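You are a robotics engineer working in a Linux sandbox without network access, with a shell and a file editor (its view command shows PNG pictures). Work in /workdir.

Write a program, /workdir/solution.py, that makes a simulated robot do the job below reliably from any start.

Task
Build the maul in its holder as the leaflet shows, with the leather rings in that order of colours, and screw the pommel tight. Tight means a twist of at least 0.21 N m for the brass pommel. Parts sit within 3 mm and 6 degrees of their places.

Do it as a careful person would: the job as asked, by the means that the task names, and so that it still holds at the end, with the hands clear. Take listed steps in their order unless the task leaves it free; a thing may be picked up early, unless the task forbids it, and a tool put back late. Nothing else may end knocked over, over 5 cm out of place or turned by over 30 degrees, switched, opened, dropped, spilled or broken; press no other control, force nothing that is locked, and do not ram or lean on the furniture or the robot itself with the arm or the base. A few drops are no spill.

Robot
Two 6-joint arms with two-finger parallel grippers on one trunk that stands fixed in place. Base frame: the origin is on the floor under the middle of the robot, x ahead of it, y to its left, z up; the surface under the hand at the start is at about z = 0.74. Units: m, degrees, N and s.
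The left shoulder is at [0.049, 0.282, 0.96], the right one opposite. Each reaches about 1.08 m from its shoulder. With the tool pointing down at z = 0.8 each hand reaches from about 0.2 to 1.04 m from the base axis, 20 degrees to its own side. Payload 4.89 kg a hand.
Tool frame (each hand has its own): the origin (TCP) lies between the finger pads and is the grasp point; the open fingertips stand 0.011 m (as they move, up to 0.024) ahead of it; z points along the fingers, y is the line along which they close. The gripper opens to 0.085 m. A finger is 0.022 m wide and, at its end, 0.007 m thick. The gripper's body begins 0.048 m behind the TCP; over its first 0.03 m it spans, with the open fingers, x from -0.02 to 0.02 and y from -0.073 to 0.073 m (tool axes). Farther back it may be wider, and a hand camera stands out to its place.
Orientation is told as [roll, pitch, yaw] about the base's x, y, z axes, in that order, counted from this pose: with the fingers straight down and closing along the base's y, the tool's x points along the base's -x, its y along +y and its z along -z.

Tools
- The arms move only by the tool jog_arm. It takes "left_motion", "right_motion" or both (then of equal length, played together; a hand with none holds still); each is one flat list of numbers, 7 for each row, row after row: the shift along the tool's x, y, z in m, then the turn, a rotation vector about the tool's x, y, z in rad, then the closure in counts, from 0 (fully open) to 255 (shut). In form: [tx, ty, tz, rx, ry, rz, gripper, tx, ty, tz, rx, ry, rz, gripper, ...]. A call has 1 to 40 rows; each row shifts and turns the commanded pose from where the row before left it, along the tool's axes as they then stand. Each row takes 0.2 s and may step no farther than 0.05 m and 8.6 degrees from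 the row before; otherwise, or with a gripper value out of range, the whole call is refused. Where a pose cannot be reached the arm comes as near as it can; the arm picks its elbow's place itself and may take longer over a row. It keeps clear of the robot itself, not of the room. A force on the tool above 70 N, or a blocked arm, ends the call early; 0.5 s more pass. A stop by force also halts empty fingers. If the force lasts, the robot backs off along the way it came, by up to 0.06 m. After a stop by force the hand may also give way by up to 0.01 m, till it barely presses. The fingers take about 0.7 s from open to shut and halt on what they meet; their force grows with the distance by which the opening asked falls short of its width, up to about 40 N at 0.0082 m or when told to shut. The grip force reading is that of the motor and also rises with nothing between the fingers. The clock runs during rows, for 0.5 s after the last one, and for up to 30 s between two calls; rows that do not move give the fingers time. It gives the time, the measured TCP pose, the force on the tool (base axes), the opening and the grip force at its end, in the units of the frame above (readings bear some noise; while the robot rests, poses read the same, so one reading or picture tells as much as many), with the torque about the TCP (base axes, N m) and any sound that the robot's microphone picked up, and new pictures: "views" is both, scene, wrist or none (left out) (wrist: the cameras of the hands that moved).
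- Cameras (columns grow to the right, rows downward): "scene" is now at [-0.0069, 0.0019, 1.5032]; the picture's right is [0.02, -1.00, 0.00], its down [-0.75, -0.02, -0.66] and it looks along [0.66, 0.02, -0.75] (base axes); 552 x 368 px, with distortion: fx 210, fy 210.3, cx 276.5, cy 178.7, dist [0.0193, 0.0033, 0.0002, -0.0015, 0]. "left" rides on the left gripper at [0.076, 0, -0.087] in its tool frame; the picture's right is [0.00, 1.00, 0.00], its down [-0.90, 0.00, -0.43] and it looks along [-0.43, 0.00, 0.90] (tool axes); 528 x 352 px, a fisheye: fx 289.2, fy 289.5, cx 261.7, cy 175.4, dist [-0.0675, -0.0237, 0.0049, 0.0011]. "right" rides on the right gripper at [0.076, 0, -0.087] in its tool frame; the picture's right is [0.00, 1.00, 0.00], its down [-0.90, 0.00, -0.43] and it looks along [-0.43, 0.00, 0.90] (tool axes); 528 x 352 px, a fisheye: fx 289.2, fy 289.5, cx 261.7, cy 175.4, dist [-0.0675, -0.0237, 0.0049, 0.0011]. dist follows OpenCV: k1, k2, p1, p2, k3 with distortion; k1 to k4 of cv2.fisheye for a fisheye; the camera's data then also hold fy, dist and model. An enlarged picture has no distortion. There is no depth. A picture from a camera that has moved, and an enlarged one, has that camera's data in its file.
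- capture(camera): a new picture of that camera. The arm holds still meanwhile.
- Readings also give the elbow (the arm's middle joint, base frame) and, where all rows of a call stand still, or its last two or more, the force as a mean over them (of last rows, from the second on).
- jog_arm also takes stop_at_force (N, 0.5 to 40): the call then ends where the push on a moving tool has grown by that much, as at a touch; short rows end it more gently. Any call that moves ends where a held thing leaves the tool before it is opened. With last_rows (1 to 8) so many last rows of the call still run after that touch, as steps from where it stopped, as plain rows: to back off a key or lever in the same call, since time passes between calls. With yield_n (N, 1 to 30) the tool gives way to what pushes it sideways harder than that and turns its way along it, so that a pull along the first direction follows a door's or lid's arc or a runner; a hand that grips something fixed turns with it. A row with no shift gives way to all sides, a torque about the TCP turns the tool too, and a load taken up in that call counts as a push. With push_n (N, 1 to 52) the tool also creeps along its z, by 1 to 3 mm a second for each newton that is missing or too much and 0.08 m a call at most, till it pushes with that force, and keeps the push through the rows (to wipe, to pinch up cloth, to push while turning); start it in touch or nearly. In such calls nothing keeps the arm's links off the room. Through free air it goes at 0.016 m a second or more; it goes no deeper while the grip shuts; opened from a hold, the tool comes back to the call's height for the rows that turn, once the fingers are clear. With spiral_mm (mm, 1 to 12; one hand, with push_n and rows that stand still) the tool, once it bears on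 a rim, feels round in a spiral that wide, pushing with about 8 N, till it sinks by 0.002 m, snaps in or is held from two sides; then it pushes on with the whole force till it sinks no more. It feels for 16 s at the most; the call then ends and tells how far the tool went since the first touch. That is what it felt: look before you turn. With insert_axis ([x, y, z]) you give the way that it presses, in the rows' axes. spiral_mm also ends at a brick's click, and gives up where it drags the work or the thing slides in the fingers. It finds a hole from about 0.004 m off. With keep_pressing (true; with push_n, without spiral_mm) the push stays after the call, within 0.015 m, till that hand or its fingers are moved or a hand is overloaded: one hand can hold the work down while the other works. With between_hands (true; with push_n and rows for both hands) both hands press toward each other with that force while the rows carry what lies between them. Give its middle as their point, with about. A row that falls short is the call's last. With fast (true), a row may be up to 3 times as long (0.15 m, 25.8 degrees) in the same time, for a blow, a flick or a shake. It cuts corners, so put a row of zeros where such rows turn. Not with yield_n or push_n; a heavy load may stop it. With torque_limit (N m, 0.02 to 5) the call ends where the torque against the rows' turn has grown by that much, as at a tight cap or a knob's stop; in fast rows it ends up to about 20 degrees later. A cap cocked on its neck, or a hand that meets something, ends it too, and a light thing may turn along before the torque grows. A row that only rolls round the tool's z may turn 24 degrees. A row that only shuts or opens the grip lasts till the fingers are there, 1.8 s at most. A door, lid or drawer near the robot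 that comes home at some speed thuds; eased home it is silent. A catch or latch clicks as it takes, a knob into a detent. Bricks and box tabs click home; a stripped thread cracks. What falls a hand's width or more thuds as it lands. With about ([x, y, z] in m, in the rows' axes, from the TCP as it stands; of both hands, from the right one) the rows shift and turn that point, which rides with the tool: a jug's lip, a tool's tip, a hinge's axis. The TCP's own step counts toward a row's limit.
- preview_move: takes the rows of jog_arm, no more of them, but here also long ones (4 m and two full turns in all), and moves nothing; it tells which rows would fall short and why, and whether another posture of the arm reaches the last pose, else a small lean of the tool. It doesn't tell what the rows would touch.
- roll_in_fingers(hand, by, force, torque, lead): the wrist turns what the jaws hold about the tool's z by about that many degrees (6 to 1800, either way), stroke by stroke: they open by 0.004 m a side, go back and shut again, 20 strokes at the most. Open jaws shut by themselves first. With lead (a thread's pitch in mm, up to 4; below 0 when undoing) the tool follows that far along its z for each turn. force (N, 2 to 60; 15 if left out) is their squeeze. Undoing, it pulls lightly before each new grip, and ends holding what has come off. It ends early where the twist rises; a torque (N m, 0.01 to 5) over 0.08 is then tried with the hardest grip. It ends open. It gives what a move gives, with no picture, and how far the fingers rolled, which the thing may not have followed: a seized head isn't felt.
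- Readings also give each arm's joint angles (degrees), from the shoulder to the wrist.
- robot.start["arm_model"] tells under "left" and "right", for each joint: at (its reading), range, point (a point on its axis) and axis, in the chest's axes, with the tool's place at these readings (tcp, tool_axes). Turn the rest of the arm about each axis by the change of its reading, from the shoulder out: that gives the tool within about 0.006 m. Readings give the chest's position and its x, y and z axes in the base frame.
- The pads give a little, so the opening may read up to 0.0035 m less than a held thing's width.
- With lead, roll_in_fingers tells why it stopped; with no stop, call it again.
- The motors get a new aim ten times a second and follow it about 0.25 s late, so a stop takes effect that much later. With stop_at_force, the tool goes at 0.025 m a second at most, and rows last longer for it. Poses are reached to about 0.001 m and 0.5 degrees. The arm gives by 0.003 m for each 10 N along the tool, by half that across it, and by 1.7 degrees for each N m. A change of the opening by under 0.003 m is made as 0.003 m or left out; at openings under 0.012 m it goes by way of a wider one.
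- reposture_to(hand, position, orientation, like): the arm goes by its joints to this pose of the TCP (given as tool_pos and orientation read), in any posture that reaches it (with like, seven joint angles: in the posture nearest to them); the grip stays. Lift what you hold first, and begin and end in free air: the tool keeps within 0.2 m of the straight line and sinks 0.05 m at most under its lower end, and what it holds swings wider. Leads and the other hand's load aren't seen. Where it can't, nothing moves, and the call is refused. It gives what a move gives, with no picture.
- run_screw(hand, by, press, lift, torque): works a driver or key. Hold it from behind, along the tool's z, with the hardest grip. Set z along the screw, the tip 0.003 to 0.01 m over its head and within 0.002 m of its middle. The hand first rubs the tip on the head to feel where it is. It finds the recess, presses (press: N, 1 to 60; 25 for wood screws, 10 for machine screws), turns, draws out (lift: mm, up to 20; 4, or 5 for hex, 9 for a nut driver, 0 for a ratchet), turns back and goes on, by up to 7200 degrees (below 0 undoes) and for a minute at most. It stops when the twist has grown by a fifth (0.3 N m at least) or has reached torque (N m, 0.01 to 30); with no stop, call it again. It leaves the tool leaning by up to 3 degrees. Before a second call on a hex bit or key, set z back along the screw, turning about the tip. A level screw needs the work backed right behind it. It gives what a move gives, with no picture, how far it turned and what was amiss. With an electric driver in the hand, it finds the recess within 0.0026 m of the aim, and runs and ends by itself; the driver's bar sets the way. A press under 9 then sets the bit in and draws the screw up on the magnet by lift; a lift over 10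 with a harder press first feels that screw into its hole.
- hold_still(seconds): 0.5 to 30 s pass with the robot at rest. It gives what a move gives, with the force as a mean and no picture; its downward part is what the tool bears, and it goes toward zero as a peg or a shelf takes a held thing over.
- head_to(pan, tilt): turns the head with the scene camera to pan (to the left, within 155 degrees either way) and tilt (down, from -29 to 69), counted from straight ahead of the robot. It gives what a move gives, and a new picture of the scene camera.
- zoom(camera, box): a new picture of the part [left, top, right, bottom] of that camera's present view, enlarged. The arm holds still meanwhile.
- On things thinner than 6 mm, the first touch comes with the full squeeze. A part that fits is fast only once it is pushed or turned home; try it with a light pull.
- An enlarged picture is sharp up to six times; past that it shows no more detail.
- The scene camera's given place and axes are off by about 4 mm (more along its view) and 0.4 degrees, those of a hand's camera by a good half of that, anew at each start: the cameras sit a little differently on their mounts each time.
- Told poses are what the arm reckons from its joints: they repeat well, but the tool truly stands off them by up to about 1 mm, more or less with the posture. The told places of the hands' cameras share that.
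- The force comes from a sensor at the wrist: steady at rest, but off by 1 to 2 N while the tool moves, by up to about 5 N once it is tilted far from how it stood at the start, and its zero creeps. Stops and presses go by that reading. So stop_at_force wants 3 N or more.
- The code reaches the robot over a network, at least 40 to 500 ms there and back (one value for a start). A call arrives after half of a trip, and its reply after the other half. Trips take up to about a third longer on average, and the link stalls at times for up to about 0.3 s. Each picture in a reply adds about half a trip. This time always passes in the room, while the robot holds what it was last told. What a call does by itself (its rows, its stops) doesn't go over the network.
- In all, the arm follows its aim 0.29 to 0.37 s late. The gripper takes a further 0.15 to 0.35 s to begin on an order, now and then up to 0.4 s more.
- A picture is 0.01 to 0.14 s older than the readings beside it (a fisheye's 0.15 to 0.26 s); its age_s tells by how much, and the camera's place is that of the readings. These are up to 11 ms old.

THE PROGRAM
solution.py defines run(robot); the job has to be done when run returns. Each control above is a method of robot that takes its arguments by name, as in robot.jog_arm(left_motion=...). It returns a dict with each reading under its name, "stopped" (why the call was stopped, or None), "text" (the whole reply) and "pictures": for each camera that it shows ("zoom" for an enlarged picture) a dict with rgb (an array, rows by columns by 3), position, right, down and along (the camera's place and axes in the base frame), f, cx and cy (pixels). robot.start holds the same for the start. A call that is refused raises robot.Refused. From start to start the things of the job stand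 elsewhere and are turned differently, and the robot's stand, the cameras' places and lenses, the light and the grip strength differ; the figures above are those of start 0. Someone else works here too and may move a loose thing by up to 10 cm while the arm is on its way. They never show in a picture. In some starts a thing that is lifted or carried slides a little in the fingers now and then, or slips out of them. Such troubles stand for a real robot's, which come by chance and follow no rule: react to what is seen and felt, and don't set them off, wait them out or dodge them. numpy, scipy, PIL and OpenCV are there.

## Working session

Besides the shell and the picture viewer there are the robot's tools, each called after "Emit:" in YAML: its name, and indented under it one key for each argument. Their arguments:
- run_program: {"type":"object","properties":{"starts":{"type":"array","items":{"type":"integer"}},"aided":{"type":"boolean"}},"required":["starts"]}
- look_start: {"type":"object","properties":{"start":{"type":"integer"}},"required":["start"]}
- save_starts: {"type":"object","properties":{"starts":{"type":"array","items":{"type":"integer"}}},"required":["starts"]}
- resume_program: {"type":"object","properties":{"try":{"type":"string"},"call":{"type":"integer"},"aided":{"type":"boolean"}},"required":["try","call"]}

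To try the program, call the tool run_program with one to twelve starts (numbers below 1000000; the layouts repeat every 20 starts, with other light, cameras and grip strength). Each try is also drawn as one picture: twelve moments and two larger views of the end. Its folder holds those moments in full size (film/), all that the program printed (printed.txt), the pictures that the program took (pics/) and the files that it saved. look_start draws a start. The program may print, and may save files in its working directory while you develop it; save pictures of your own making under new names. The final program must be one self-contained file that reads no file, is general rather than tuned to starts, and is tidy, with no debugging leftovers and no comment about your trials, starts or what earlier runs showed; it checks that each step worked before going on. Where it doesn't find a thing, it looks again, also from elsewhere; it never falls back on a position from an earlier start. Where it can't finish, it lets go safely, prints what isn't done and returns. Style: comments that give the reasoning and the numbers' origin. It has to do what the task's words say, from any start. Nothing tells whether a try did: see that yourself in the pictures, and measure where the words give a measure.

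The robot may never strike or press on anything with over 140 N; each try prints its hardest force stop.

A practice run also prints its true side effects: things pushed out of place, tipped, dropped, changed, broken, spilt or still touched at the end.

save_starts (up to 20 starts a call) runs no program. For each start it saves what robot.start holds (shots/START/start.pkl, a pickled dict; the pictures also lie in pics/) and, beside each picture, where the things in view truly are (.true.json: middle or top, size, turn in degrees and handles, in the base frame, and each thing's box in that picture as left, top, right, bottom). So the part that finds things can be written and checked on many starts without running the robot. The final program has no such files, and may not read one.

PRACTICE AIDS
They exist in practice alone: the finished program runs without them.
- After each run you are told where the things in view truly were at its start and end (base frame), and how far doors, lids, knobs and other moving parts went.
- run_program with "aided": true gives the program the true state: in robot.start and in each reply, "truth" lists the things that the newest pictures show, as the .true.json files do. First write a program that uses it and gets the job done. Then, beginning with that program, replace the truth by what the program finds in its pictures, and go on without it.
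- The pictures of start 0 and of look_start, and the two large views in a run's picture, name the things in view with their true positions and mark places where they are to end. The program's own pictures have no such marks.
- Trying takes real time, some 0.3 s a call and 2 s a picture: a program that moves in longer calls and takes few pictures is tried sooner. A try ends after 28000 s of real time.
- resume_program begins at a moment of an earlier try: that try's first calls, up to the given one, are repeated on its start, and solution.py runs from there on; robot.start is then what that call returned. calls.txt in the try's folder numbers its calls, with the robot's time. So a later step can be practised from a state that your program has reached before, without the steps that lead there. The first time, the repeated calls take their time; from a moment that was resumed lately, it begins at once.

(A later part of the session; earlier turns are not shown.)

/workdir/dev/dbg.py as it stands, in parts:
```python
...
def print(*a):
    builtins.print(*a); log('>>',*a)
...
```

```bash
cd /workdir && cat src/f_plan.py; sed -n 1,260p src/g_job.py
```

```text
# ---- Planning: which hand takes a part, and how it gets there ---------------------------------------
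# Upright, the gripper's body meets the rod's tip 68 mm above the part. From this tilt on the rod
# passes beside the whole hand, so that the part can be led right down.
LEAN = 36.0
QUARTER = 45.0          # from this tilt one way to the same the other way, a lying part is stood up
HOVER = 0.085           # a part is measured from this far above its grip, clear of the tallest loose one
LIFT = 0.04             # parts are carried this low where there is room, so that a slip does no harm
SURE = 0.72             # a sighting with more support than this is a part, and not a guess


def spread(kind):
    """The opening with which the fingers come down round a part."""
    return grip_width(kind) + (0.03 if kind == "rod" else 0.014)


def grip_pose(part, yaw, tilt):
    """The pose for gripping a part, with the pads as far down it as they can go without touching the table."""
    axes, tip = tool_axes(yaw, tilt), fingertip(grip_width(part.kind))
    if not part.upright:
        # Tilted, a pad's corner hangs 8 mm lower than its end, so the pads go only just past the middle.
        middle = part.place + part.axes[:, 2] * 0.06 if part.kind == "rod" else part.middle     # where it balances
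        past = 0.008 if part.kind in ("rod", "head") else 0.003 if tilt else 0.005
        return np.array([*(middle + axes[:, 2] * (past - tip)), yaw, tilt])
    low = {"rod": ROD_LENGTH - 0.06, "head": 0.03, "pommel": 0.004}.get(part.kind, 0.002)
    corner = np.array([0.011 * (tilt > 0), 0, tip])
    # A tilted pad covers most of the part's height where the part's axis passes just ahead of its lowest corner.
    ahead = 0.0 if not tilt else 0.002 if tilt >= LEAN else 0.004
    return np.array([*(part.place + Z * low - heading(yaw) * ahead - axes @ corner), yaw, tilt])


def grip_yaws(part):
    """A part on end can be gripped from any side; any other only where the pads close across its level diameter."""
    if part.on_end:
        return np.arange(-120.0, 121.0, 15.0)
    return yaw_of(part.axes[:, 2]) + np.arange(-360, 361, 180)


def righting(part, yaw, tilt):
    """The change of the hand's tilt that stands a fallen part up, or lays an upturned one on its side; else 0."""
    lean = np.degrees(np.arctan2(part.axes[:, 2] @ heading(yaw), part.axes[2, 2]))
    ends = (0, 180, -180) if part.kind not in ONE_WAY_UP else (0,) if abs(lean) < 100 else (0, 90, -90, 270, -270)
    return next((lean - end for end in ends if abs(tilt + lean - end) < QUARTER + 10), 0.0)


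def station_yaw(arm):
    """At the holder each hand comes from its own side, so that the two cameras look at right angles."""
    return -45.0 * arm.side


def park_pose(arm):
    """High and to the side, where the head camera sees past the arm."""
    return np.array([0.52, 0.44 * arm.side, 1.12, 0.0, 0.0])


class Bench:
    """What is known to stand on the bench."""

    def __init__(self):
        self.holder, self.loose, self.built, self.room = None, [], [], None

    def seat(self, step):
        """Where the underside of the part of this step belongs."""
        below = FOOT_HEIGHT * (step > 0) + sum(SIZE[kind][1] for kind in ORDER[1:step])
        return self.holder.place + Z * below

    def clearance(self, spheres, but=None):
        """Distance of spheres from the known things, and from the room that unknown things may take up."""
        middles, radii = spheres
        known = min(np.min(thing.distance(middles) - radii)
                    for thing in [self.holder, *self.built, *self.loose] if thing is not but)
        unknown = ndimage.map_coordinates(self.room, ((middles - MAP_CORNER) / CELL).T, order=1, cval=1.0)
        return np.array([known, np.min(unknown - radii)])

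    def ease(self, arm, pose, opening, but=None):
        """How much room a hand has to come down to a pose, up to what it needs; -inf if it cannot."""
        joints = arm.solve(pose, arm.joints)
        if joints is None or arm.solve(raised(pose, HOVER), joints) is None:
            return -np.inf
        known, unknown = self.clearance(arm.spheres(joints, opening), but)
        # The map of unknown things errs on the safe side, so it weighs less than the known ones.
        return 3 * min(known, 0.012) + min(unknown, 0.015) if unknown > -0.035 else -np.inf

    def grips(self, arms, kind, tilts, tried):
        """Ways to grip a loose part of this kind, the best first: (arm, part, pose).

        `tilts` maps each tilt to what it is worth, in terms of ease. Grips like those `tried` rank lower.
        """
        ways = []
        for part, arm in itertools.product([part for part in self.loose if part.kind == kind], arms):
            merit = 0.1 * part.upright + min(part.support, SURE) - 0.01 * abs(part.place[1] - 0.3 * arm.side)
            # Where something stands beside a lying rod's balance point, it is gripped farther along.
            shifts = (0, 0.03, 0.06, 0.09) if kind == "rod" and not part.upright else (0,)
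            for yaw, tilt, shift in itertools.product(
                    grip_yaws(part), tilts if part.upright else (0.0, -QUARTER, QUARTER), shifts):
                worth = tilts[tilt] if part.upright else 0.02 * bool(righting(part, yaw, tilt)) - abs(tilt) / 9000
                pose = grip_pose(part, yaw, tilt) + [*(part.axes[:, 2] * shift), 0, 0]
                again = sum(span(pose, old) < 0.02 and np.abs(pose - old)[3:].max() < 20 for old in tried)
                score = self.ease(arm, pose, spread(kind), part) - abs(yaw - station_yaw(arm)) / 30000
                if score > -np.inf:
                    ways.append((score + merit + worth - 0.008 * again - 0.25 * shift, arm, part, pose))
        return [way[1:] for way in sorted(ways, key=lambda way: -way[0])]

    def free_poses(self, arm, tilt):
        """Poses for setting the load down at this tilt, with room to grip it again; the best first."""
        ways = []
        for spot, yaw in itertools.product(block(np.arange(0.42, 0.75, 0.06), np.arange(-0.3, 0.31, 0.06), [0]),
                                           np.arange(-120.0, 121.0, 30.0)):
            axes = tool_axes(yaw, tilt)
            part = Part(arm.load.kind, np.zeros(3), axes @ arm.load.axes).resting(spot)
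            pose = np.array([*(part.place - axes @ arm.load.place), yaw, tilt])
            ease = min(self.ease(arm, at, spread(part.kind) + 0.02) for at in (pose, grip_pose(part, yaw, -QUARTER)))
            ways.append((ease - 0.01 * span(spot, arm.position) - abs(yaw - arm.pose[3]) / 60000, pose))
        return [pose for score, pose in sorted(ways, key=lambda way: -way[0]) if score > 0]

    def route(self, arm, goal, other, opening):
        """Poses that lead to the goal, straight or round the holder at some height; None if no way is free."""
        start, goal = tuple(arm.pose), tuple(goal)

        def clearance(joints):
            spheres = arm.spheres(joints, opening)
            return np.minimum(self.clearance(spheres), [other.distance(spheres) if other else 1.0, 1.0])

        last = arm.solve(np.array(goal), arm.joints)
        if last is None or clearance(last)[0] < -0.005:
            return None
        # Nowhere may the hand come much nearer to things than it has to at its ends.
        least = np.min([clearance(arm.joints), clearance(last), [0.01, 0.0]], axis=0) - [0.003, 0.01]

        @functools.cache
        def toll(a, b):
            """What a leg costs, as a length, for passing within 25 mm of things."""
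            joints, total = arm.joints, 0.0
            for pose in stations(np.array([a, b]), 0.02) if a != b else ():
                joints = arm.solve(pose, joints)
                if joints is None or np.any((free := clearance(joints)) < least):
                    return np.inf
                total += np.maximum(0.025 - free, 0) @ [6, 2]
            return total

        def length(route):
            """With a load, a stretch counts for more the higher it is carried."""
            way = np.array(route)
            steps, height = np.diff(way[:, :3], axis=0), (way[1:, 2] + way[:-1, 2]) / 2 - TABLE
            return np.sum(np.linalg.norm(steps, axis=1) + 10 * bool(arm.load) * height * np.hypot(*steps.T[:2]))

        corners = [start, goal] + [self.holder.place + heading(a) * r for r in (0.12, 0.22) for a in range(0, 360, 45)]
        routes = [(start, goal)] + [
            (start, (*start[:2], low, *start[3:]), (*corner[:2], low, *goal[3:]), (*corner[:2], high, *goal[3:]),
             (*goal[:2], high, *goal[3:]), goal)
            for corner in corners for low in (start[2], *np.arange(0.84, 1.15, 0.05))
            for high in np.arange(goal[2], 1.16, 0.05)]
        best, lowest = None, np.inf
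        for rank, route in enumerate(sorted(routes, key=length)):
            cost = length(route)
            if cost >= lowest or best and rank > 120:
                break
            for a, b in zip(route, route[1:]):
                cost += toll(a, b) if cost < lowest else 0
            if cost < lowest:
                best, lowest = route, cost
        return best and [np.array(b) for a, b in zip(best, best[1:]) if a != b or b is goal]


# ---- The job ----------------------------------------------------------------------------------------
ABOVE_TIP = 0.036                     # from here a hand's own camera sees the rod's tip past its load
POMMEL_DROP = 0.004                   # the pommel's thread begins this far up its bore
TIGHT = 0.21                          # N m, as the task asks; the wrist's sensor is good to about 0.02
WRIST_END = 165.0                     # the last joint's stops are at 175 degrees


class Job:
    def __init__(self, robot):
        self.link = Link(robot)
        self.arms = [Arm(self.link, "left"), Arm(self.link, "right")]
        self.bench = Bench()
        self.head_camera, self.first_view = None, None
        self.obstacles = False        # mask of what is in the way, in pictures like the first view
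        self.drift = np.zeros(3)      # what the head camera's places are off by
        self.refuted = []             # sightings that a closer look did not bear out, or that no hand can get to
        self.tried = []               # the grips tried in this step
        self.taken_from = None        # the pose in which the load can be put back; None once it must stay
        self.over_seat = False        # whether the part of this step has been over its seat

    @property
    def step(self):
        return len(self.bench.built)

    @property
    def tip(self):
        return self.bench.holder.place + Z * ROD_LENGTH

    def other(self, arm):
        return self.arms[arm is self.arms[0]]

    # -- Moving about
    def park(self, arm):
        goal = park_pose(arm)
        if not arm.is_at(goal):
            route = self.bench.room is not None and self.bench.route(arm, goal, self.other(arm), arm.opening)
            # Without a map: straight up is always free, and 1.04 m is above the rod and the leaflets.
            arm.follow(route or [raised(arm.pose, max(0.0, 1.04 - arm.position[2])), goal])

    def travel(self, arm, goal, opening=None):
        width, other = opening or arm.opening, self.other(arm)
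        route = self.bench.route(arm, goal, other, width)
        if route is None and other.load is None:
            self.park(other)
            route = self.bench.route(arm, goal, other, width)
        if route is None:
            raise Trouble(f"the {arm.name} arm has no free way")
        arm.follow(route, opening)

    def hover(self, arm, pose, height, opening=None):
        """Go to a height above a pose, with the other arm out of the way of coming down to it."""
        joints, other = arm.solve(pose, arm.joints), self.other(arm)
        if joints is None or other.distance(arm.spheres(joints, 0.085)) < 0.01:
            self.park(other)
        self.travel(arm, raised(pose, height), opening)

    def post(self, arm):
        """Where a hand stands to watch the rod from the side."""
        yaw = station_yaw(arm)
        return np.array([*(self.tip + Z * 0.03 - heading(yaw) * 0.12), yaw, LEAN])

    def watch(self, arm):
        if not arm.is_at(self.post(arm)) or arm.opening < 0.06:
            self.travel(arm, self.post(arm), 0.075)

    # -- Finding things
    def head_view(self, points):
        view = self.link.zoom("scene", self.head_camera, points, 92)        # 552 / 6: sharp up to six times
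        view.position = view.position + self.drift
        return view

    def scan(self, kinds):
        """Sightings by the head camera, in two enlarged halves of the bench."""
        seen = []
        for ys in ((AREA[2], 0.02), (-0.02, AREA[3])):
            view = self.head_view(block(AREA[:2], (ys[0] - 0.04, ys[1] + 0.04), (TABLE, TABLE + 0.07)))
            seen += sightings(view, kinds, (*AREA[:2], *ys))
        return seen

    def search(self, kinds):
        """Sightings by the hands' cameras from above, one quarter of the bench after another."""
        for x, arm in itertools.product((0.72, 0.46), self.arms):
            arm.follow([np.array([x - 0.04, 0.2 * arm.side, 1.1, 0, 0])], 0.085)
            area = (x - 0.2, x + 0.2, *sorted((-0.03 * arm.side, 0.42 * arm.side)))
            view = arm.look(block(area[:2], area[2:], [TABLE]))
            self.park(arm)
            yield sightings(view, kinds, area)

    def find_holder(self):
        """Find the socket and measure it from close by. That also tells how far off the head camera is."""
        self.head_camera = View(self.link.call("head_to", pan=0, tilt=50)["pictures"]["scene"])
        from_head = self.scan({"holder"})
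        for seen in itertools.chain([from_head], self.search({"holder"})):
            for guess, arm in itertools.product(best_sightings(seen, ["holder"] * 2), self.arms):
                arm.follow([np.array([*(guess.place + Z * 0.29), station_yaw(arm), 0])], 0.075)     # above all else
                holder = fitted(arm.look(guess.place + circle(SOCKET_WIDTH + 0.06, 0.005)), guess, 0.028)
                self.park(arm)
                if holder.support > SURE:
                    self.bench.holder, self.drift = holder, (holder.place - guess.place) * (seen is from_head)
                    return
        raise Trouble("the holder was not found")

    def survey(self):
        """Find the loose parts, and map whatever else stands on the bench."""
        bench, wanted = self.bench, ORDER[self.step:]
        fixed = [bench.holder, *bench.built]
        for arm in self.arms:
            self.park(arm)
        wide = self.head_view(np.vstack([block((0.28, 0.95), (-0.62, 0.62), [TABLE]), [0.95, 0, TABLE + 0.3]]))
        seen = []
        for more in itertools.chain([self.scan(set(wanted))], self.search(set(wanted))):
            seen += [part for part in more if span(part.place, bench.holder.place) > SOCKET_WIDTH / 2]
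            # What lies in the midst of other things is likely a drawing, or belongs to another kit.
            crowded, rated = clutter(wide, seen + fixed) | self.obstacles, []
            for part in seen:
                doubts = int(sample(crowded, wide.project(part.place))) + any(
                    old.kind == part.kind and span(old.place, part.place) < 0.008 for old in self.refuted)
                rated.append(replace(part, support=part.support - 0.3 * doubts))
            bench.loose = best_sightings(rated, wanted)
            sure = [part for part in bench.loose if part.support > SURE]
            if len(sure) == len(wanted):
                break
        if self.first_view and wanted[0] not in [part.kind for part in sure]:
            guesses = self.guesses(wide, new_edges(wide, self.first_view, sure + bench.built))
            bench.loose += [replace(part, support=SURE - 0.04 * (1 + rank)) for rank, part in enumerate(guesses)]
        self.first_view = self.first_view or wide
        # What was once in the way stays on the map, or a wrong guess could cut a hole in it.
        self.obstacles = self.obstacles | clutter(wide, bench.loose + fixed)
        bench.room = room_map(wide, self.obstacles)

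    def guesses(self, view, new):
        """Where the next part may be if it is not standing on the table, the likeliest place first."""
        guess, holder = Part(ORDER[self.step], np.zeros(3), np.eye(3)), self.bench.holder
        if guess.kind == "rod":
            # Standing on the holder it looks much as if it lay pointing away, so a hand first looks from above.
            rod = fallen_rod(view, new)
            return [guess.resting(rod.middle, TABLE + LEVELS[-1]), rod] if rod else []
        # Where the bench has changed, and then where the maul hides it from the head camera.
        behind = holder.place + np.outer((0.055, 0.09, 0.125), heading(yaw_of(holder.place - view.position)))
        return [guess.resting(spot) for spot in (*spots(view, new, 0.03), *behind)]

    # -- Taking a part and putting it down
    def measure(self, arm, part, anyhow):
        """A loose part as the hand over it sees it; None if it is not there. `anyhow`: it may lie in any way."""
        kind, guessed = part.kind, part.support <= SURE
        if kind == "rod" and not part.upright:                  # see fallen_rod
            return replace(part, support=1.0)
        size, height = SIZE[kind][0] + (0.05 if guessed else 0.03), part.cylinders()[0][2]
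        view = arm.look(part.middle + lathe((size, -height / 2), (size, height / 2)))
        reach = 0.02 if guessed else 0.012
        seen = fitted(view, part, reach, arm.fingers())
        if anyhow and (guessed or seen.support < 0.8):          # one that lies as expected has 0.8 or more
            best = max((fitted(view, way, reach, arm.fingers()) for way in ways_to_lie(part)),
                       key=lambda way: way.support)
            seen = best if best.support > max(seen.support + 0.08, CHANCE) else seen
        colour = view.colour(seen.place + top_face(kind) @ seen.axes.T)
        if kind in RINGS and max(RINGS, key=lambda ring: likeness(colour, ring)) != kind:
            return None
        return replace(seen, support=1.0) if seen.support > (CHANCE if guessed else 0.5) else None

    def choose_grip(self, kind):
        depth = self.tip[2] - self.bench.seat(self.step)[2]
        if kind == "pommel":
            tilts = {0.0: 0.0}                         # it is turned by the last joint
        elif kind == "rod":
            tilts = {0.0: 0.01, 18.0: 0.0}             # tilted any more, the camera loses sight of its foot
        else:                                          # upright, a low part would have to slide the last of the way
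            tilts = {0.0: 0.0, LEAN: 0.09 if kind == "head" else 0.012 if depth > 0.064 else -0.005}
        for arm, part, pose in self.bench.grips(self.arms, kind, tilts, self.tried)[:20]:
            if self.bench.route(arm, raised(pose, HOVER), None, spread(kind)):
                self.tried.append(pose)
                return arm, part, pose
        self.refuted += [part for part in self.bench.loose if part.kind == kind]
        raise Trouble(f"no {NAME[kind]} was found within reach")

    def reach_round(self, arm, part, pose):
        """Bring the open fingers down round a part; gives it as it is seen there, or None after going up again."""
        goal = pose[:3]
        stopped = arm.feel([(goal + Z * (HOVER - 0.015), 0.02), (goal + Z * 0.004, 0.04), (goal, 0.002)], 6.0)
        if arm.position[2] - goal[2] < 0.003:
            if stopped:                                # it was the table
                arm.follow([raised(arm.pose, 0.003)])
            seen = self.measure(arm, part, anyhow=False)        # someone may have moved it meanwhile
            if seen and span(seen.middle, part.middle) < 0.004:
                return seen
        arm.follow([raised(arm.pose, goal[2] + HOVER - arm.position[2])])
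        return None

    def take(self, kind):
        """Grip a part of this kind, however it lies, and lift it; gives the arm that holds it."""
        loose = self.bench.loose
        for _ in range(10):
            arm, part, pose = self.choose_grip(kind)
            self.hover(arm, pose, HOVER, spread(kind))
            seen = self.measure(arm, part, anyhow=True)
            loose.remove(part)
            if seen is None:
                self.refuted.append(part)
                if part.support > SURE:
                    raise Trouble(f"the {NAME[kind]} is no longer where it was seen")
                continue
            loose[:] = [other for other in loose if other.support > SURE or other.kind != kind]
            as_planned = seen.axes[:, 2] @ part.axes[:, 2] > PLUMB and span(seen.middle, part.middle) < 0.012
            correction = grip_pose(seen, *pose[3:]) - grip_pose(part, *pose[3:])
            between = as_planned and self.reach_round(arm, seen, pose + correction)
            if between:
                arm.grip(between)
                self.taken_from = arm.pose
                if not arm.holds():
                    raise Trouble(f"the grip missed the {NAME[kind]}")
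                arm.follow([raised(arm.pose, LIFT)])
                return arm
            loose.append(seen)
        raise Trouble(f"no hand got round the {NAME[kind]}")

    def let_go(self, arm, then=()):
        """Open the fingers and draw them straight up, until they are above what they held and the rod in it."""
        top = np.vstack(arm.carried.solids())[:, 2].max()
        if span(arm.position, self.tip) < 0.05:
            top = max(top, self.tip[2])
        opening, arm.load = min(max(arm.opening + 0.004, spread(arm.load.kind)), 0.085), None
        arm.follow([raised(arm.pose, max(0.02, top + 0.045 - arm.position[2])), *then], opening)

    def set_down(self, arm, pose):
        """Lower the load until it is felt to rest on the table, and let go of it."""
        self.hover(arm, pose, LIFT)
        arm.feel([(pose[:3] - Z * 0.012, 0.0015)], 4.0)         # slowly all the way: it may have slid in the fingers
        self.bench.loose.append(arm.carried.settled().resting(arm.carried.middle))
        self.let_go(arm)

    def fetch(self, kind):
        """Take a part upright. One that has fallen over is first stood up again, a quarter turn at a time."""
        for _ in range(5):
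            arm = self.take(kind)
            if arm.carried.upright:
                return arm
            # Where there was no room for a tilted grip, this only takes the part to a place that has it.
            poses = self.bench.free_poses(arm, arm.pose[4] + righting(arm.carried, *arm.pose[3:]))
            self.set_down(arm, next((pose for pose in poses[:20] if self.bench.route(
                arm, raised(pose, LIFT), None, arm.opening)), self.taken_from))
        raise Trouble(f"the {NAME[kind]} could not be stood up")

    # -- The rod
    def find_foot(self, arm, view, lowest, swings=(0,)):
        """Note how the held rod hangs, from where its foot is seen; tells whether it was, at `lowest` or higher.

        It may have slid down between the pads, and may have swung about them by any of `swings` (degrees).
        """
        rod, closing, fits = arm.carried, arm.axes[:, 1], []
        grip = rod.place + rod.axes[:, 2] * ((arm.position - rod.place) @ rod.axes[:, 2])
        for swung in (turn(closing, swing) for swing in swings):
            fits.append(locate(view, FOOT, grip + swung @ (rod.place - grip), swung @ rod.axes,
                               [(closing, 0.006), (Z, 0.04), (np.cross(closing, Z), 0.012)], [(Z, 6)], arm.fingers()))
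        fits = [fit for fit in fits if arm.holds() and fit.support > 0.55 and fit.place[2] > lowest]
        if fits:
            foot = max(fits, key=lambda fit: fit.support)
            lean = np.cross(foot.axes[:, 2], unit(grip - foot.place))      # the shaft runs from the foot to the grip
            arm.note_load(Part("rod", foot.place, turn(lean, np.degrees(1)) @ foot.axes))
        return bool(fits)
```

```bash
cd /workdir && sed -n 260,560p src/g_job.py; cat dev/rodrim.py; cat dev/dbg.py
```

```text
    def set_rod(self, arm):
        holder, stood = self.bench.holder, arm.carried.place - Z * LIFT
        if not self.find_foot(arm, arm.look(stood + lathe((0.06, 0), (0.06, LIFT + FOOT_HEIGHT))), stood[2] + LIFT / 2):
            raise Trouble("the rod was not seen to rise with the hand")
        # A hexagon fits every 60 degrees: take the turn that is nearest to the hand's usual one.
        twist = yaw_of((holder.axes @ arm.carried.axes.T)[:, 0]) + arm.pose[3]
        yaw = station_yaw(arm) + (twist - station_yaw(arm) + 30) % 60 - 30
        above = holder.place + Z * (SOCKET_DEPTH + 0.008)
        self.travel(arm, arm.pose_for(above + Z * 0.015, yaw))
        self.over_seat = True
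        for _ in range(8):
            view = arm.look(holder.place + lathe((SOCKET_WIDTH + 0.012, 0), (SOCKET_WIDTH, 0.04)))
            if not self.find_foot(arm, view, above[2] - 0.004):        # a hexagon that lies lower may be the socket
                # The rod may have slid until its foot trailed: lift it clear, and look farther round.
                arm.follow([raised(arm.pose, LIFT + 0.01)])
                wide = arm.look(arm.carried.place + lathe((0.2, -LIFT), (0.2, FOOT_HEIGHT)))
                if not self.find_foot(arm, wide, above[2], range(-24, 25, 6)):
                    raise Trouble("the rod's foot is not to be seen under the hand")
                self.taken_from = arm.pose_for(stood, self.taken_from[3])
                arm.follow([arm.pose_for(above + Z * 0.015, yaw)])
                continue
            rod = arm.carried
            socket = locate(view, Shape(SHAPE["holder"].body), holder.place, holder.axes,
                            [(X, 0.004), (Y, 0.004)], hidden=rod.solids(0.002) + arm.fingers())
            if socket.support < 0.55:
                raise Trouble("the socket is not to be seen round the rod's foot")
            # The socket's 0.4 mm a side lets the foot turn by 2 degrees, and takes up a lean of one.
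            miss = (yaw_of((holder.axes @ rod.axes.T)[:, 0]) + 30) % 60 - 30
            if span(rod.place, socket.place) > 0.003 or abs(miss) > 0.6 or np.hypot(*rod.axes[:2, 2]) > np.radians(1):
                arm.follow([arm.pose_for(socket.place * [1, 1, 0] + above * Z, arm.pose[3] + miss)])
                continue
            floor = arm.position + socket.place - rod.place
            arm.feel([(floor + Z * (SOCKET_DEPTH + 0.003), 0.01), (floor - Z * 0.003, 0.0012)], 4.0)
            if arm.position[2] - floor[2] < SOCKET_DEPTH / 2:
                return self.let_go(arm)
            arm.follow([raised(arm.pose, 0.01)])
        raise Trouble("the rod's foot would not go into the socket")

    def right_rod(self):
        """Bring home a rod that has slipped into the socket and stands cocked; tells whether it is now at its seat.

        Each hand closes loosely round the shaft low down, where it is near the middle however it leans.
        """
        place = self.bench.holder.place
        view = self.head_view(place + circle(PLATE_SIDE, 0))
        if likeness(view.colour(place + top_face("rod")), "rod") < 0.6:        # a foot on its side looks darker
            return False
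        for arm in self.arms:
            yaw = station_yaw(arm)
            before = np.array([*(place + Z * 0.06 - heading(yaw) * 0.08), yaw, QUARTER])
            self.watch(arm)
            self.travel(arm, before, 0.085)
            if not arm.feel([(place + Z * 0.06, 0.003)]):
                arm.jog([], ROD_WIDTH + 0.002)
            arm.follow([before], 0.085)
            self.watch(arm)
        return self.is_on_rod(self.arms[0])

    # -- Parts on the rod
    def find_tip(self, view, bare, heights, hidden):
        """The rod's tip, with so much of the rod bare, at any of these heights above where it belongs.

        Against a grey ground, glints and the thread's crests show more strongly than its outline, so
        it is fitted in many small patches, and the fit that bears out most of its edges is taken.
        """
        across = view.across(self.tip)
        return max((locate(view, rod_end(bare), self.tip + across * aside + Z * height, np.eye(3),
                           [(across, 0.002), (Z, 0.0006), (np.cross(across, Z), 0.001)], hidden=hidden)
                    for aside in np.linspace(-0.006, 0.006, 5) for height in heights), key=lambda fit: fit.support)

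    def compare(self, arm):
        """Where the rod's tip is, counted from the middle of the load's underside.

        Each hand's camera tells the offset across its line of sight; the other hand's also
        tells the height, and whether the load has tipped between the pads.
        """
        kind, other = arm.load.kind, self.other(arm)
        fingers = arm.fingers() + other.fingers()
        bare = min(0.025, self.tip[2] - self.bench.seat(self.step)[2] - 0.002)
        directions, offsets, heights = [], [], []
        for camera in (other, arm):
            part = arm.carried
            view = camera.look(np.vstack([*part.solids(0.008), self.tip + circle(0.02, -bare - 0.003)]))
            across = view.across(self.tip)
            depth = np.cross(across, Z)
            reach = 0.01 if camera is other else 0.005
            held = locate(view, SHAPE[kind], part.place, part.axes, [(across, reach), (Z, reach), (depth, 0.002)],
                          [(depth, 12)] if camera is other else (), fingers)
            part = Part(kind, held.place - depth * ((held.place - part.place) @ depth), held.axes)
            end = self.find_tip(view, bare, (0, -0.001, 0.001), fingers + part.solids())
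            if not arm.holds() or held.support < 0.45 or end.support < 0.45:
                raise Trouble(f"the {NAME[kind]} and the rod's tip were not both seen by the {camera.name} camera")
            arm.note_load(part)
            directions.append(across[:2])
            offsets.append((end.place - held.place) @ across)
            heights.append(end.place[2] - held.place[2])
        return np.array([*np.linalg.solve(directions, offsets), heights[0]])

    def line_up(self, arm):
        """Hold the load upright over the rod; gives the hand's place at which the two would meet."""
        for _ in range(4):
            offset = self.compare(arm)
            upright = arm.pose_for(arm.carried.place + offset + Z * ABOVE_TIP, station_yaw(arm))
            if np.hypot(*offset[:2]) < 0.005 and abs(upright[4] - arm.pose[4]) < 2.0:
                return arm.position + offset
            arm.follow([upright])
        raise Trouble(f"the {NAME[arm.load.kind]} could not be lined up with the rod")

    def thread(self, arm):
        """Lead the load down the rod as far as the hand can go; tells whether it was felt to meet its seat."""
        kind = arm.load.kind
        self.travel(arm, arm.pose_for(self.tip + Z * ABOVE_TIP, station_yaw(arm)))
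        self.over_seat = True
        self.watch(self.other(arm))
        depth = POMMEL_DROP if kind == "pommel" else self.tip[2] - self.bench.seat(self.step)[2]
        for _ in range(4):
            meet = self.line_up(arm)
            deepest = min(depth + 0.003, arm.free_length())
            legs = [(meet + Z * 0.012, 0.02), (meet + Z * 0.003, 0.02), (meet - Z * 0.005, 0.0012),
                    (meet - Z * max(0.005, deepest - 0.006), 0.04), (meet - Z * deepest, 0.0012)]
            stopped = arm.feel(legs)
            if stopped and arm.holds() and 0.006 < meet[2] - arm.position[2] < deepest - 0.008:     # it only rubbed
                stopped = arm.feel([(np.array([*arm.position[:2], meet[2] - deepest]), 0.003)], 12.0)
            if not arm.holds():
                raise Trouble(f"the {NAME[kind]} slipped from the fingers")
            sunk = meet[2] - arm.position[2]
            if sunk > min(0.55 * depth, 0.006):
                return bool(stopped) and abs(sunk - depth) < 0.0025
            arm.follow([raised(arm.pose, sunk + ABOVE_TIP)])
        raise Trouble(f"the {NAME[kind]} would not go on the rod")

    def find_on_rod(self, arm, step, reach):
        """How far above its seat the hand's camera finds the part of a step; None if it does not find it."""
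        kind, place = ORDER[step], self.bench.seat(step) + Z * (reach - 0.004)
        shape, hidden = SHAPE[kind], self.arms[0].fingers() + self.arms[1].fingers()
        if kind == "rod":             # standing on the socket's rim, it would be higher by the socket's depth
            view = arm.look(self.tip + lathe((0.026, -0.03), (0.026, SOCKET_DEPTH + 0.005)))
            end = self.find_tip(view, 0.025, np.arange(-0.001, SOCKET_DEPTH + 0.002, 0.001), hidden)
            rise = end.place[2] - self.tip[2]
            return rise if end.support > 0.55 and rise < reach else None
        if kind != "pommel":
            hidden.append(place + lathe((0.013, SIZE[kind][1]), (0.013, self.tip[2] - place[2])))
        view = arm.look(place + np.vstack([shape.body * [1.4, 1.4, 1] + Z * z for z in (-reach, reach)]))
        across = view.across(place)
        fit = locate(view, shape, place, np.eye(3), [(across, 0.004), (Z, reach), (np.cross(across, Z), 0.001)],
                     hidden=hidden)
        return fit.place[2] - place[2] + reach - 0.004 if fit.support > 0.5 else None

    def is_on_rod(self, first, reach=0.004):
        """Whether the part of this step is seen at its seat, by one hand or else by the other."""
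        for arm in (first, self.other(first)):
            self.watch(arm)
            if self.find_on_rod(arm, self.step, reach) is not None:
                return True
        return False

    # -- The pommel
    def pommel_gap(self, arm):
        """The gap between the pommel and its seat, as the watching hand sees it; good to about 2 mm."""
        gap = self.find_on_rod(arm, self.step, 0.009)
        if gap is None:
            raise Trouble("the pommel is not to be seen on the rod")
        return gap

    def retake_pommel(self, arm):
        """Grip the pommel again where it stands on the rod."""
        self.watch(self.other(arm))
        pommel = Part("pommel", self.bench.seat(self.step) + Z * self.pommel_gap(self.other(arm)), np.eye(3))
        pose = grip_pose(pommel, station_yaw(arm), 0.0)
        self.travel(arm, raised(pose, LIFT), spread("pommel"))
        if arm.feel([(pose[:3], 0.004)]):
            raise Trouble("the fingers met something beside the pommel")
        arm.jog([], grip_width("pommel") - 0.006)
        arm.note_load(pommel)
        self.taken_from = None

    def run_down(self, arm):
        """Screw the pommel down to the top ring, in strokes over the wrist's whole range and with a light grip."""
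        width, watcher = grip_width("pommel"), self.other(arm)
        gap = self.pommel_gap(watcher)
        if gap > self.tip[2] - self.bench.seat(self.step)[2] - POMMEL_DROP / 3:
            raise Trouble("the pommel has not dropped onto the thread")
        self.taken_from = None        # from now on, lifting the pommel would lift the whole maul
        for _ in range(3):
            left = (gap + 0.002) / (PITCH / 1000) * 360
            while left > 0:
                if arm.wrist > WRIST_END - 60:
                    arm.roll(-WRIST_END - arm.wrist, opening=width + 0.008)
                    arm.jog([], width - 0.006)
                stroke = min(left, WRIST_END - arm.wrist)
                left = 0 if arm.roll(stroke, PITCH, torque_limit=0.1) else left - stroke
            gap, before = self.pommel_gap(watcher), gap
            if gap < 0.003:           # the twist, and not the picture, tells whether the last of it is closed
                return
            if gap > before - 0.0005:
                break
        raise Trouble("the pommel did not follow the thread")

    def tighten(self, arm):
        """Turn on bit by bit with the hardest grip; gives the twist that the pommel was twice felt to bear.

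        A single reading can be a third higher than the twist that stays, so the aim is nearly twice
        what is asked. A weak grip slips before that, but each flat that passes its pads adds a little,
        so it makes one more stroke of half a turn after the one in which the twist was reached.
        """
        felt = [0.0, 0.0]
        for _ in range(4):
            reached = felt[-2] > TIGHT + 0.03
            arm.roll(-90 - arm.wrist, opening=grip_width("pommel") + 0.008)
            idle = arm.twist
            arm.jog([], 0.0)
            idle = (idle + arm.twist) / 2
            for _ in range(60):
                if arm.holds() and felt[-2] < 1.9 * TIGHT:
                    arm.roll(3.0)
                    felt = sorted([*felt, arm.twist - idle])
            if reached or felt[-2] > 1.5 * TIGHT:
                return felt[-2]
        raise Trouble("the pommel did not come tight")

    # -- All steps
    def add(self, kind, attempt):
        """Fit the part of this step. On a new attempt it may turn out to be on the rod already."""
        arm = self.arms[attempt % 2]          # by turns, as one hand may see better or grip harder
        on_rod = self.over_seat and self.is_on_rod(self.other(arm), 0.009 if kind == "pommel" else 0.004)
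        if on_rod and kind != "pommel":
            return
        if on_rod:
            self.retake_pommel(arm)
        else:
            if attempt:
                self.survey()
                if kind == "rod" and self.right_rod():
                    return
            self.over_seat = False
            arm = self.fetch(kind)
        felt_home = False
        if kind == "rod":
            self.set_rod(arm)
        elif kind == "pommel":
            if not on_rod:
                self.thread(arm)
            self.run_down(arm)
            print(f"The pommel took a twist of {self.tighten(arm):.2f} N m.")
            self.let_go(arm)
        else:
            felt_home = self.thread(arm)
            self.let_go(arm, [self.post(arm)])
        if not felt_home and not self.is_on_rod(self.other(arm)):
            raise Trouble(f"the {NAME[kind]} is not at its seat")

    def clear_hands(self):
        """After a trouble: put back what is still held, or let go of it where it has to stay."""
        for arm in self.arms:
            if arm.holds() and self.taken_from is not None:
                if self.bench.built and span(arm.position, self.tip) < 0.05:       # off the rod first, feeling its way
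                    rise = self.tip[2] + ABOVE_TIP - arm.carried.place[2]
                    if rise > 0.005 and arm.feel([(arm.position + Z * rise, 0.004)], 4.0):
                        self.let_go(arm)
                        continue
                self.set_down(arm, self.taken_from)
            elif arm.load:
                self.let_go(arm)

    def build(self):
        for arm in self.arms:
            self.park(arm)
            arm.calibrate()
        self.find_holder()
        self.survey()
        for kind in ORDER:
            self.tried, self.over_seat = [], False
            for attempt in range(8):
                try:
                    self.clear_hands()
                    self.add(kind, attempt)
                    break
                except SETBACKS as trouble:
                    print(f"Step {self.step + 1}, {NAME[kind]}: {trouble}.")
            else:
                raise Trouble(f"the {NAME[kind]} could not be fitted")
            self.bench.built.append(Part(kind, self.bench.seat(self.step), np.eye(3)))


def run(robot):
    job = Job(robot)
    try:
        job.build()
        print("The maul is built and its pommel is tight.")
    except SETBACKS as trouble:
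        print(f"Not finished: {trouble}. Still to do: {', '.join(NAME[kind] for kind in ORDER[job.step:])}.")
    try:
        job.clear_hands()
        for arm in job.arms:
            job.park(arm)
    except SETBACKS as trouble:
        print(f"The hands could not be taken clear: {trouble}.")

# ---- drop the rod over the socket (development only)
_set=Job.set_rod; _once=[]
def _true(link,tag):
    t=link.call('capture',camera='scene').get('truth') or []
    print(tag,[(x['centre'],x['tilt'],x['foot_top_z']) for x in t if x['name']=='core rod'])
def _s2(self,arm):
    if _once: return _set(self,arm)
    _once.append(1); rng=np.random.default_rng(SEED+int(self.link.robot.start['left_tool_pos'][1]*1e4))
    holder=self.bench.holder
    twist = yaw_of((holder.axes @ arm.carried.axes.T)[:, 0]) + arm.pose[3]
    yaw = station_yaw(arm) + (twist - station_yaw(arm) + 30) % 60 - 30
    off=heading(rng.uniform(0,360))*rng.uniform(*RANGE)
    self.travel(arm,arm.pose_for(holder.place+Z*0.034+off,yaw+25)); self.over_seat=True
    arm.feel([(arm.position-Z*0.026,0.0015)],4.0); self.let_go(arm); print('RIM',off*1000)
    raise Trouble('test drop')
Job.set_rod=_s2
_right=Job.right_rod
def _r2(self):
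    _true(self.link,'BEFORE'); place=self.bench.holder.place
    c=self.head_view(place + circle(PLATE_SIDE, 0)).colour(place + top_face("rod")); print('COLOUR',c,'%.2f'%likeness(c,'rod'))
    r=_right(self); print('RIGHTED',r); return r
Job.right_rod=_r2
class _Stop(BaseException): pass
_add=Job.add
def _add2(self,kind,attempt):
    if self.step>=1 or attempt>3: raise _Stop
    return _add(self,kind,attempt)
Job.add=_add2
_run3=run
def run(robot):
    try: _run3(robot)
    except _Stop: print('stopped as planned')

_ft=Job.find_tip
def _ft2(self,view,bare,heights,hidden):
    _QUIET[0]=True; f=_ft(self,view,bare,heights,hidden); _QUIET[0]=False
    print('TIP %.2f'%f.support,(f.place-self.tip)*1000); return f
Job.find_tip=_ft2
# ======== development only ========
import pickle, os, time, builtins, traceback
np.set_printoptions(precision=2, suppress=True, linewidth=200)
def log(*a):
    with open('log.txt','a') as f: builtins.print(*a,file=f)
def print(*a):
    builtins.print(*a); log('>>',*a)
_locate = locate; _N=[0]; _QUIET=[False]
def _name(shape):
    for k,v in SHAPE.items():
        if v is shape: return k
    return 'pads' if shape.body is None else 'other'
def overlay(view, shape, fit, hidden, place=None, axes=None):
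    im=np.ascontiguousarray(view.rgb[...,::-1]).copy()
    for p,a,col in ((place,axes,(255,0,255)),(fit.place,fit.axes,(0,255,0))):
        if p is None: continue
        pts,_=edge_points(view,shape,p,a,hidden)
        for u in view.project(p+pts@a.T)[::(4 if col[0] else 1)]: cv2.circle(im,tuple(int(round(x*8)) for x in u),7,col,-1,shift=3)
    return im
def locate(view, shape, place, axes, shifts, turns=(), hidden=()):
    fit=_locate(view, shape, place, axes, shifts, turns, hidden)
    if not _QUIET[0]:
        _N[0]+=1; n=_name(shape)
        log(f'   fit{_N[0]:03d} {n} sup {fit.support:.2f} at',fit.place*1000,'d',(fit.place-place)*1000,'rot',Rotation.from_matrix(fit.axes@axes.T).as_rotvec(degrees=True))
        cv2.imwrite(f'fit{_N[0]:03d}_{n}.jpg',overlay(view,shape,fit,hidden,place,axes),[cv2.IMWRITE_JPEG_QUALITY,85])
        v=dict(view.__dict__); v.pop('image'); v['rgb']=cv2.imencode('.png',v['rgb'])[1]
        with open('fits.pkl','ab') as f: pickle.dump((_N[0],n,v,{k:(v if k!='stem' or v is None else dict(v.__dict__)) for k,v in shape.__dict__.items()},place,axes,shifts,turns,list(hidden),dict(fit.__dict__)),f)
    return fit
_sightings=sightings
def sightings(view,*a,**k):
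    _QUIET[0]=True
    try: r=_sightings(view,*a,**k)
    finally: _QUIET[0]=False
    log('   seen',' '.join(f'{p.kind}({p.place[0]*1000:.0f},{p.place[1]*1000:.0f}){p.support:.2f}' for p in r))
    return r
_call=Link.call; _C=[0]
def _logged(self, tool, **kw):
    r=_call(self, tool, **kw); _C[0]+=1
    if tool not in('zoom','capture'):
        h='left' if 'left_motion' in kw or kw.get('hand')=='left' else 'right'
        extra={k:v for k,v in kw.items() if 'motion' not in k}
        known=('time_s','left','right','chest','head pan','truth')
        more=[l for l in r['text'].split('\n') if not l.startswith(known) and l!=r['stopped']]
        log(f"#{_C[0]} {r.get('time_s')} {tool[:4]} {h[0]}",np.array(r[h+'_tool_pos'])*1000,r[h+'_orientation'],'F',r.get(h+'_mean force',r[h+'_wrist_force']),'T',r[h+'_ft_torque'],'w',r[h+'_grip_width'],r[h+'_finger_force'],extra or '',(r['stopped'] or '').split('; the commanded')[0].replace('the force on the tool changed by as much as was asked','FORCE'),more or '')
    return r
Link.call=_logged
def _wrap(cls,name):
    f=getattr(cls,name)
    def g(self,*a,**k):
        log(f'-- {name}',*[getattr(x,'name',None) or getattr(x,'kind',None) or x for x in a if isinstance(x,(str,Arm,Part))])
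        return f(self,*a,**k)
    setattr(cls,name,g)
for _n in ('survey','find_holder','take','set_down','set_rod','thread','is_on_rod','run_down','tighten','retake_pommel'):
    if hasattr(Job,_n): _wrap(Job,_n)
_run=run
def run(robot):
    try: _run(robot)
    except Exception:
        log(traceback.format_exc()); raise
```

```bash
cd /workdir && ls runs/052_start5 runs/052_start5/pics runs/053_start45 runs/053_start9; cat runs/052_start5/printed.txt; echo; cat runs/053_start45/printed.txt; echo; cat runs/053_start9/printed.txt; tail -20 runs/052_start5/log.txt
```

```text
runs/052_start5:
calls.txt
film
film.png
fit001_pads.jpg
fit002_pads.jpg
fit003_pads.jpg
fit004_pads.jpg
fit005_pads.jpg
fit006_pads.jpg
fit007_pads.jpg
fit008_pads.jpg
fit009_pads.jpg
fit010_pads.jpg
fit011_pads.jpg
fit012_pads.jpg
fit013_holder.jpg
fit014_rod.jpg
fit015_rod.jpg
fits.pkl
log.txt
pics
printed.txt
solution.py

runs/052_start5/pics:
000_left.json
000_left.png
000_right.json
000_right.png
000_scene.json
000_scene.png
003_zoom.json
003_zoom.png
006_zoom.json
006_zoom.png
010_zoom.json
010_zoom.png
012_zoom.json
012_zoom.png
013_scene.json
013_scene.png
014_zoom.json
014_zoom.png
015_zoom.json
015_zoom.png
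018_zoom.json
018_zoom.png
020_zoom.json
020_zoom.png
022_zoom.json
022_zoom.png
023_zoom.json
023_zoom.png
026_zoom.json
026_zoom.png
030_zoom.json
030_zoom.png
034_zoom.json
034_zoom.png
038_zoom.json
038_zoom.png
041_zoom.json
041_zoom.png
051_zoom.json
051_zoom.png

runs/053_start45:
calls.txt
film
film.png
fit001_pads.jpg
fit002_pads.jpg
fit003_pads.jpg
fit004_pads.jpg
fit005_pads.jpg
fit006_pads.jpg
fit007_pads.jpg
fit008_pads.jpg
fit009_pads.jpg
fit010_pads.jpg
fit011_pads.jpg
fit012_pads.jpg
fit013_holder.jpg
fit014_rod.jpg
fit015_rod.jpg
fit016_other.jpg
fit017_rod.jpg
fit018_rod.jpg
fit019_other.jpg
fit020_other.jpg
fit021_other.jpg
fit022_other.jpg
fit023_other.jpg
fit024_other.jpg
fit025_other.jpg
fit026_other.jpg
fit027_other.jpg
fit028_other.jpg
fit029_other.jpg
fit030_other.jpg
fit031_other.jpg
fit032_other.jpg
fit033_other.jpg
fit034_other.jpg
fit035_other.jpg
fit036_other.jpg
fit037_other.jpg
fit038_other.jpg
fit039_other.jpg
fit040_other.jpg
fit041_other.jpg
fit042_other.jpg
fit043_other.jpg
fit044_other.jpg
fit045_other.jpg
fit046_other.jpg
fit047_other.jpg
fit048_other.jpg
fit049_other.jpg
fit050_other.jpg
fit051_other.jpg
fit052_other.jpg
fit053_other.jpg
fit054_other.jpg
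fit055_other.jpg
fit056_other.jpg
fit057_other.jpg
fit058_other.jpg
fit059_other.jpg
fit060_other.jpg
fit061_other.jpg
fit062_other.jpg
fit063_other.jpg
fit064_other.jpg
fit065_other.jpg
fit066_other.jpg
fit067_other.jpg
fit068_other.jpg
fit069_other.jpg
fit070_other.jpg
fit071_other.jpg
fit072_other.jpg
fit073_other.jpg
fit074_other.jpg
fit075_other.jpg
fit076_other.jpg
fit077_other.jpg
fit078_other.jpg
fit079_other.jpg
fit080_other.jpg
fit081_other.jpg
fit082_other.jpg
fit083_other.jpg
fit084_other.jpg
fit085_other.jpg
fit086_other.jpg
fit087_other.jpg
fit088_other.jpg
fit089_other.jpg
fit090_other.jpg
fit091_other.jpg
fits.pkl
log.txt
pics
printed.txt
solution.py

runs/053_start9:
calls.txt
film
film.png
fit001_pads.jpg
fit002_pads.jpg
fit003_pads.jpg
fit004_pads.jpg
fit005_pads.jpg
fit006_pads.jpg
fit007_pads.jpg
fit008_pads.jpg
fit009_pads.jpg
fit010_pads.jpg
fit011_pads.jpg
fit012_pads.jpg
fit013_holder.jpg
fit014_rod.jpg
fit015_rod.jpg
fit016_other.jpg
fit017_rod.jpg
fit018_rod.jpg
fit019_other.jpg
fit020_other.jpg
fit021_other.jpg
fit022_other.jpg
fit023_other.jpg
fit024_other.jpg
fit025_other.jpg
fit026_other.jpg
fit027_other.jpg
fit028_other.jpg
fit029_other.jpg
fit030_other.jpg
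fit031_other.jpg
fit032_other.jpg
fit033_other.jpg
fit034_other.jpg
fit035_other.jpg
fit036_other.jpg
fit037_other.jpg
fit038_other.jpg
fit039_other.jpg
fit040_other.jpg
fit041_other.jpg
fit042_other.jpg
fit043_other.jpg
fit044_other.jpg
fit045_other.jpg
fit046_other.jpg
fit047_other.jpg
fit048_other.jpg
fit049_other.jpg
fit050_other.jpg
fit051_other.jpg
fit052_other.jpg
fit053_other.jpg
fit054_other.jpg
fit055_other.jpg
fit056_other.jpg
fit057_other.jpg
fit058_other.jpg
fit059_other.jpg
fit060_other.jpg
fit061_other.jpg
fit062_other.jpg
fit063_other.jpg
fit064_other.jpg
fit065_other.jpg
fit066_other.jpg
fit067_other.jpg
fit068_other.jpg
fit069_other.jpg
fit070_other.jpg
fit071_other.jpg
fit072_other.jpg
fit073_other.jpg
fit074_other.jpg
fit075_other.jpg
fit076_other.jpg
fit077_other.jpg
fit078_other.jpg
fit079_other.jpg
fit080_other.jpg
fit081_other.jpg
fit082_other.jpg
fit083_other.jpg
fit084_other.jpg
fit085_other.jpg
fit086_other.jpg
fit087_other.jpg
fit088_other.jpg
fit089_other.jpg
fit090_other.jpg
fit091_other.jpg
fits.pkl
log.txt
pics
printed.txt
solution.py
RIM [-0.34  2.31  0.  ]
Step 1, rod: test drop.
TIP 0.60 [-5.16 -2.5  -0.13]
stopped as planned

SLIP 1 3 of 3 [ 0.46 -0.08  0.94 45.2  -0.2 ]
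TRUE [([0.457, -0.083, 0.84], 1, [0.74, 0.939])] [ 0.46 -0.08  0.94]
Step 1, rod: the rod was not seen to rise with the hand.
stopped as planned

SLIP 1 3 of 3 [ 0.63 -0.15  0.94 45.1  -0.1 ]
TRUE [([0.634, -0.145, 0.84], 0, [0.74, 0.939])] [ 0.63 -0.15  0.94]
Step 1, rod: the rod was not seen to rise with the hand.
stopped as planned
   seen black(721,36)0.94 black(553,-113)0.84 black(811,-112)0.73 black(808,-117)0.67 brown(624,-215)0.96 pommel(808,-114)0.72 blue(719,-246)0.88 ferrule(720,-164)0.91
#26 54.9 jog_ l [ 419.4  199.6 1099.9] [0.0, 0.0, -0.1] F [0.1, -0.3, 0.0] T [0.04, 0.04, 0.0] w 0.0853 0.1   
#28 58.1 jog_ l [ 520.1  440.5 1120.6] [-0.1, 0.0, -0.1] F [-0.4, -0.3, -0.2] T [0.05, -0.05, -0.01] w 0.0853 0.0   
   seen brown(438,11)0.92 red(615,145)0.93 red(581,271)0.93 pommel(494,4)0.82 head(365,200)1.00
-- take rod
#29 64.8 jog_ r [456.3 -82.5 987.3] [0.1, 0.1, 44.8] F [-0.4, -0.4, 0.3] T [0.07, -0.07, 0.01] w 0.0397 0.1   
   fit014 rod sup 0.99 at [456.12 -82.54 739.74] d [ 0.4   0.05 -0.26] rot [0.   0.   0.76]
#31 71.1 jog_ r [456.7 -82.9 903.4] [0.2, 0.0, 44.8] F [-0.8, -0.9, -0.2] T [0.13, -0.1, 0.0] w 0.0397 0.1 {'stop_at_force': 6.0}  
   fit015 rod sup 0.99 at [456.37 -81.93 739.75] d [ 0.29  0.65 -0.25] rot [0.   0.   0.05]
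#33 74.8 jog_ r [456.7 -82.9 903.5] [0.2, 0.0, 44.8] F [-0.71, -0.79, -0.29] T [0.13, -0.09, 0.02] w 0.0101 34.6   
#34 76.4 jog_ r [456.6 -82.8 943.7] [-0.1, -0.2, 44.8] F [-0.4, -0.7, -2.9] T [0.1, -0.05, 0.0] w 0.0101 34.5   
#35 80.4 jog_ r [599.6  32.2 949. ] [-0.1, -0.1, 70.4] F [0.07, -0.31, -2.55] T [0.06, -0.02, -0.01] w 0.0101 35.0   
#36 85.0 jog_ r [600.1  32.4 926.4] [-0.1, -0.1, 70.4] F [-0.3, -0.4, -2.6] T [0.07, -0.06, 0.02] w 0.0101 34.9 {'stop_at_force': 4.0} stopped in row 18 (right hand): FORCE 
#37 87.5 jog_ r [ 599.9   32.1 1006.6] [-0.1, -0.1, 70.4] F [-0.3, -0.6, -0.5] T [0.08, -0.03, -0.01] w 0.0399 0.0   
>> RIM [-0.34  2.31  0.  ]
>> Step 1, rod: test drop.
-- is_on_rod left
#38 91.3 jog_ l [513.6 115.9 981.6] [0.0, -36.0, -44.8] F [0.7, 0.1, -0.6] T [-0.06, 0.01, -0.04] w 0.0752 0.0   
>> TIP 0.60 [-5.16 -2.5  -0.13]
>> stopped as planned
```

```bash
cd /workdir && python3 - <<'E'
import cv2,glob,json,numpy as np
import solution as S
ims=[]
for s in (47,5,10):
    f=sorted(glob.glob(f'runs/052_start{s}/pics/*_zoom.png'))[-1]
    im=cv2.imread(f); print(f,im.shape)
    ims.append(cv2.resize(im,(int(im.shape[1]*500/im.shape[0]),500)))
cv2.imwrite('/tmp/m.png',np.hstack(ims))
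E
grep -h "holder sup" runs/052_*/log.txt
```

```text
runs/052_start47/pics/042_zoom.png (528, 528, 3)
runs/052_start5/pics/051_zoom.png (528, 528, 3)
runs/052_start10/pics/040_zoom.png (528, 528, 3)
   fit016 holder sup 0.96 at [600.74  80.14 751.82] d [-3.2  -8.26 -0.18] rot [ 0.    0.   -0.08]
   fit016 holder sup 0.95 at [649.86 -69.99 751.57] d [-4.4  -0.26 -0.43] rot [0.   0.   1.32]
   fit013 holder sup 0.95 at [599.87  30.28 751.7 ] d [-1.96 -7.9  -0.3 ] rot [ 0.    0.   -0.87]
```

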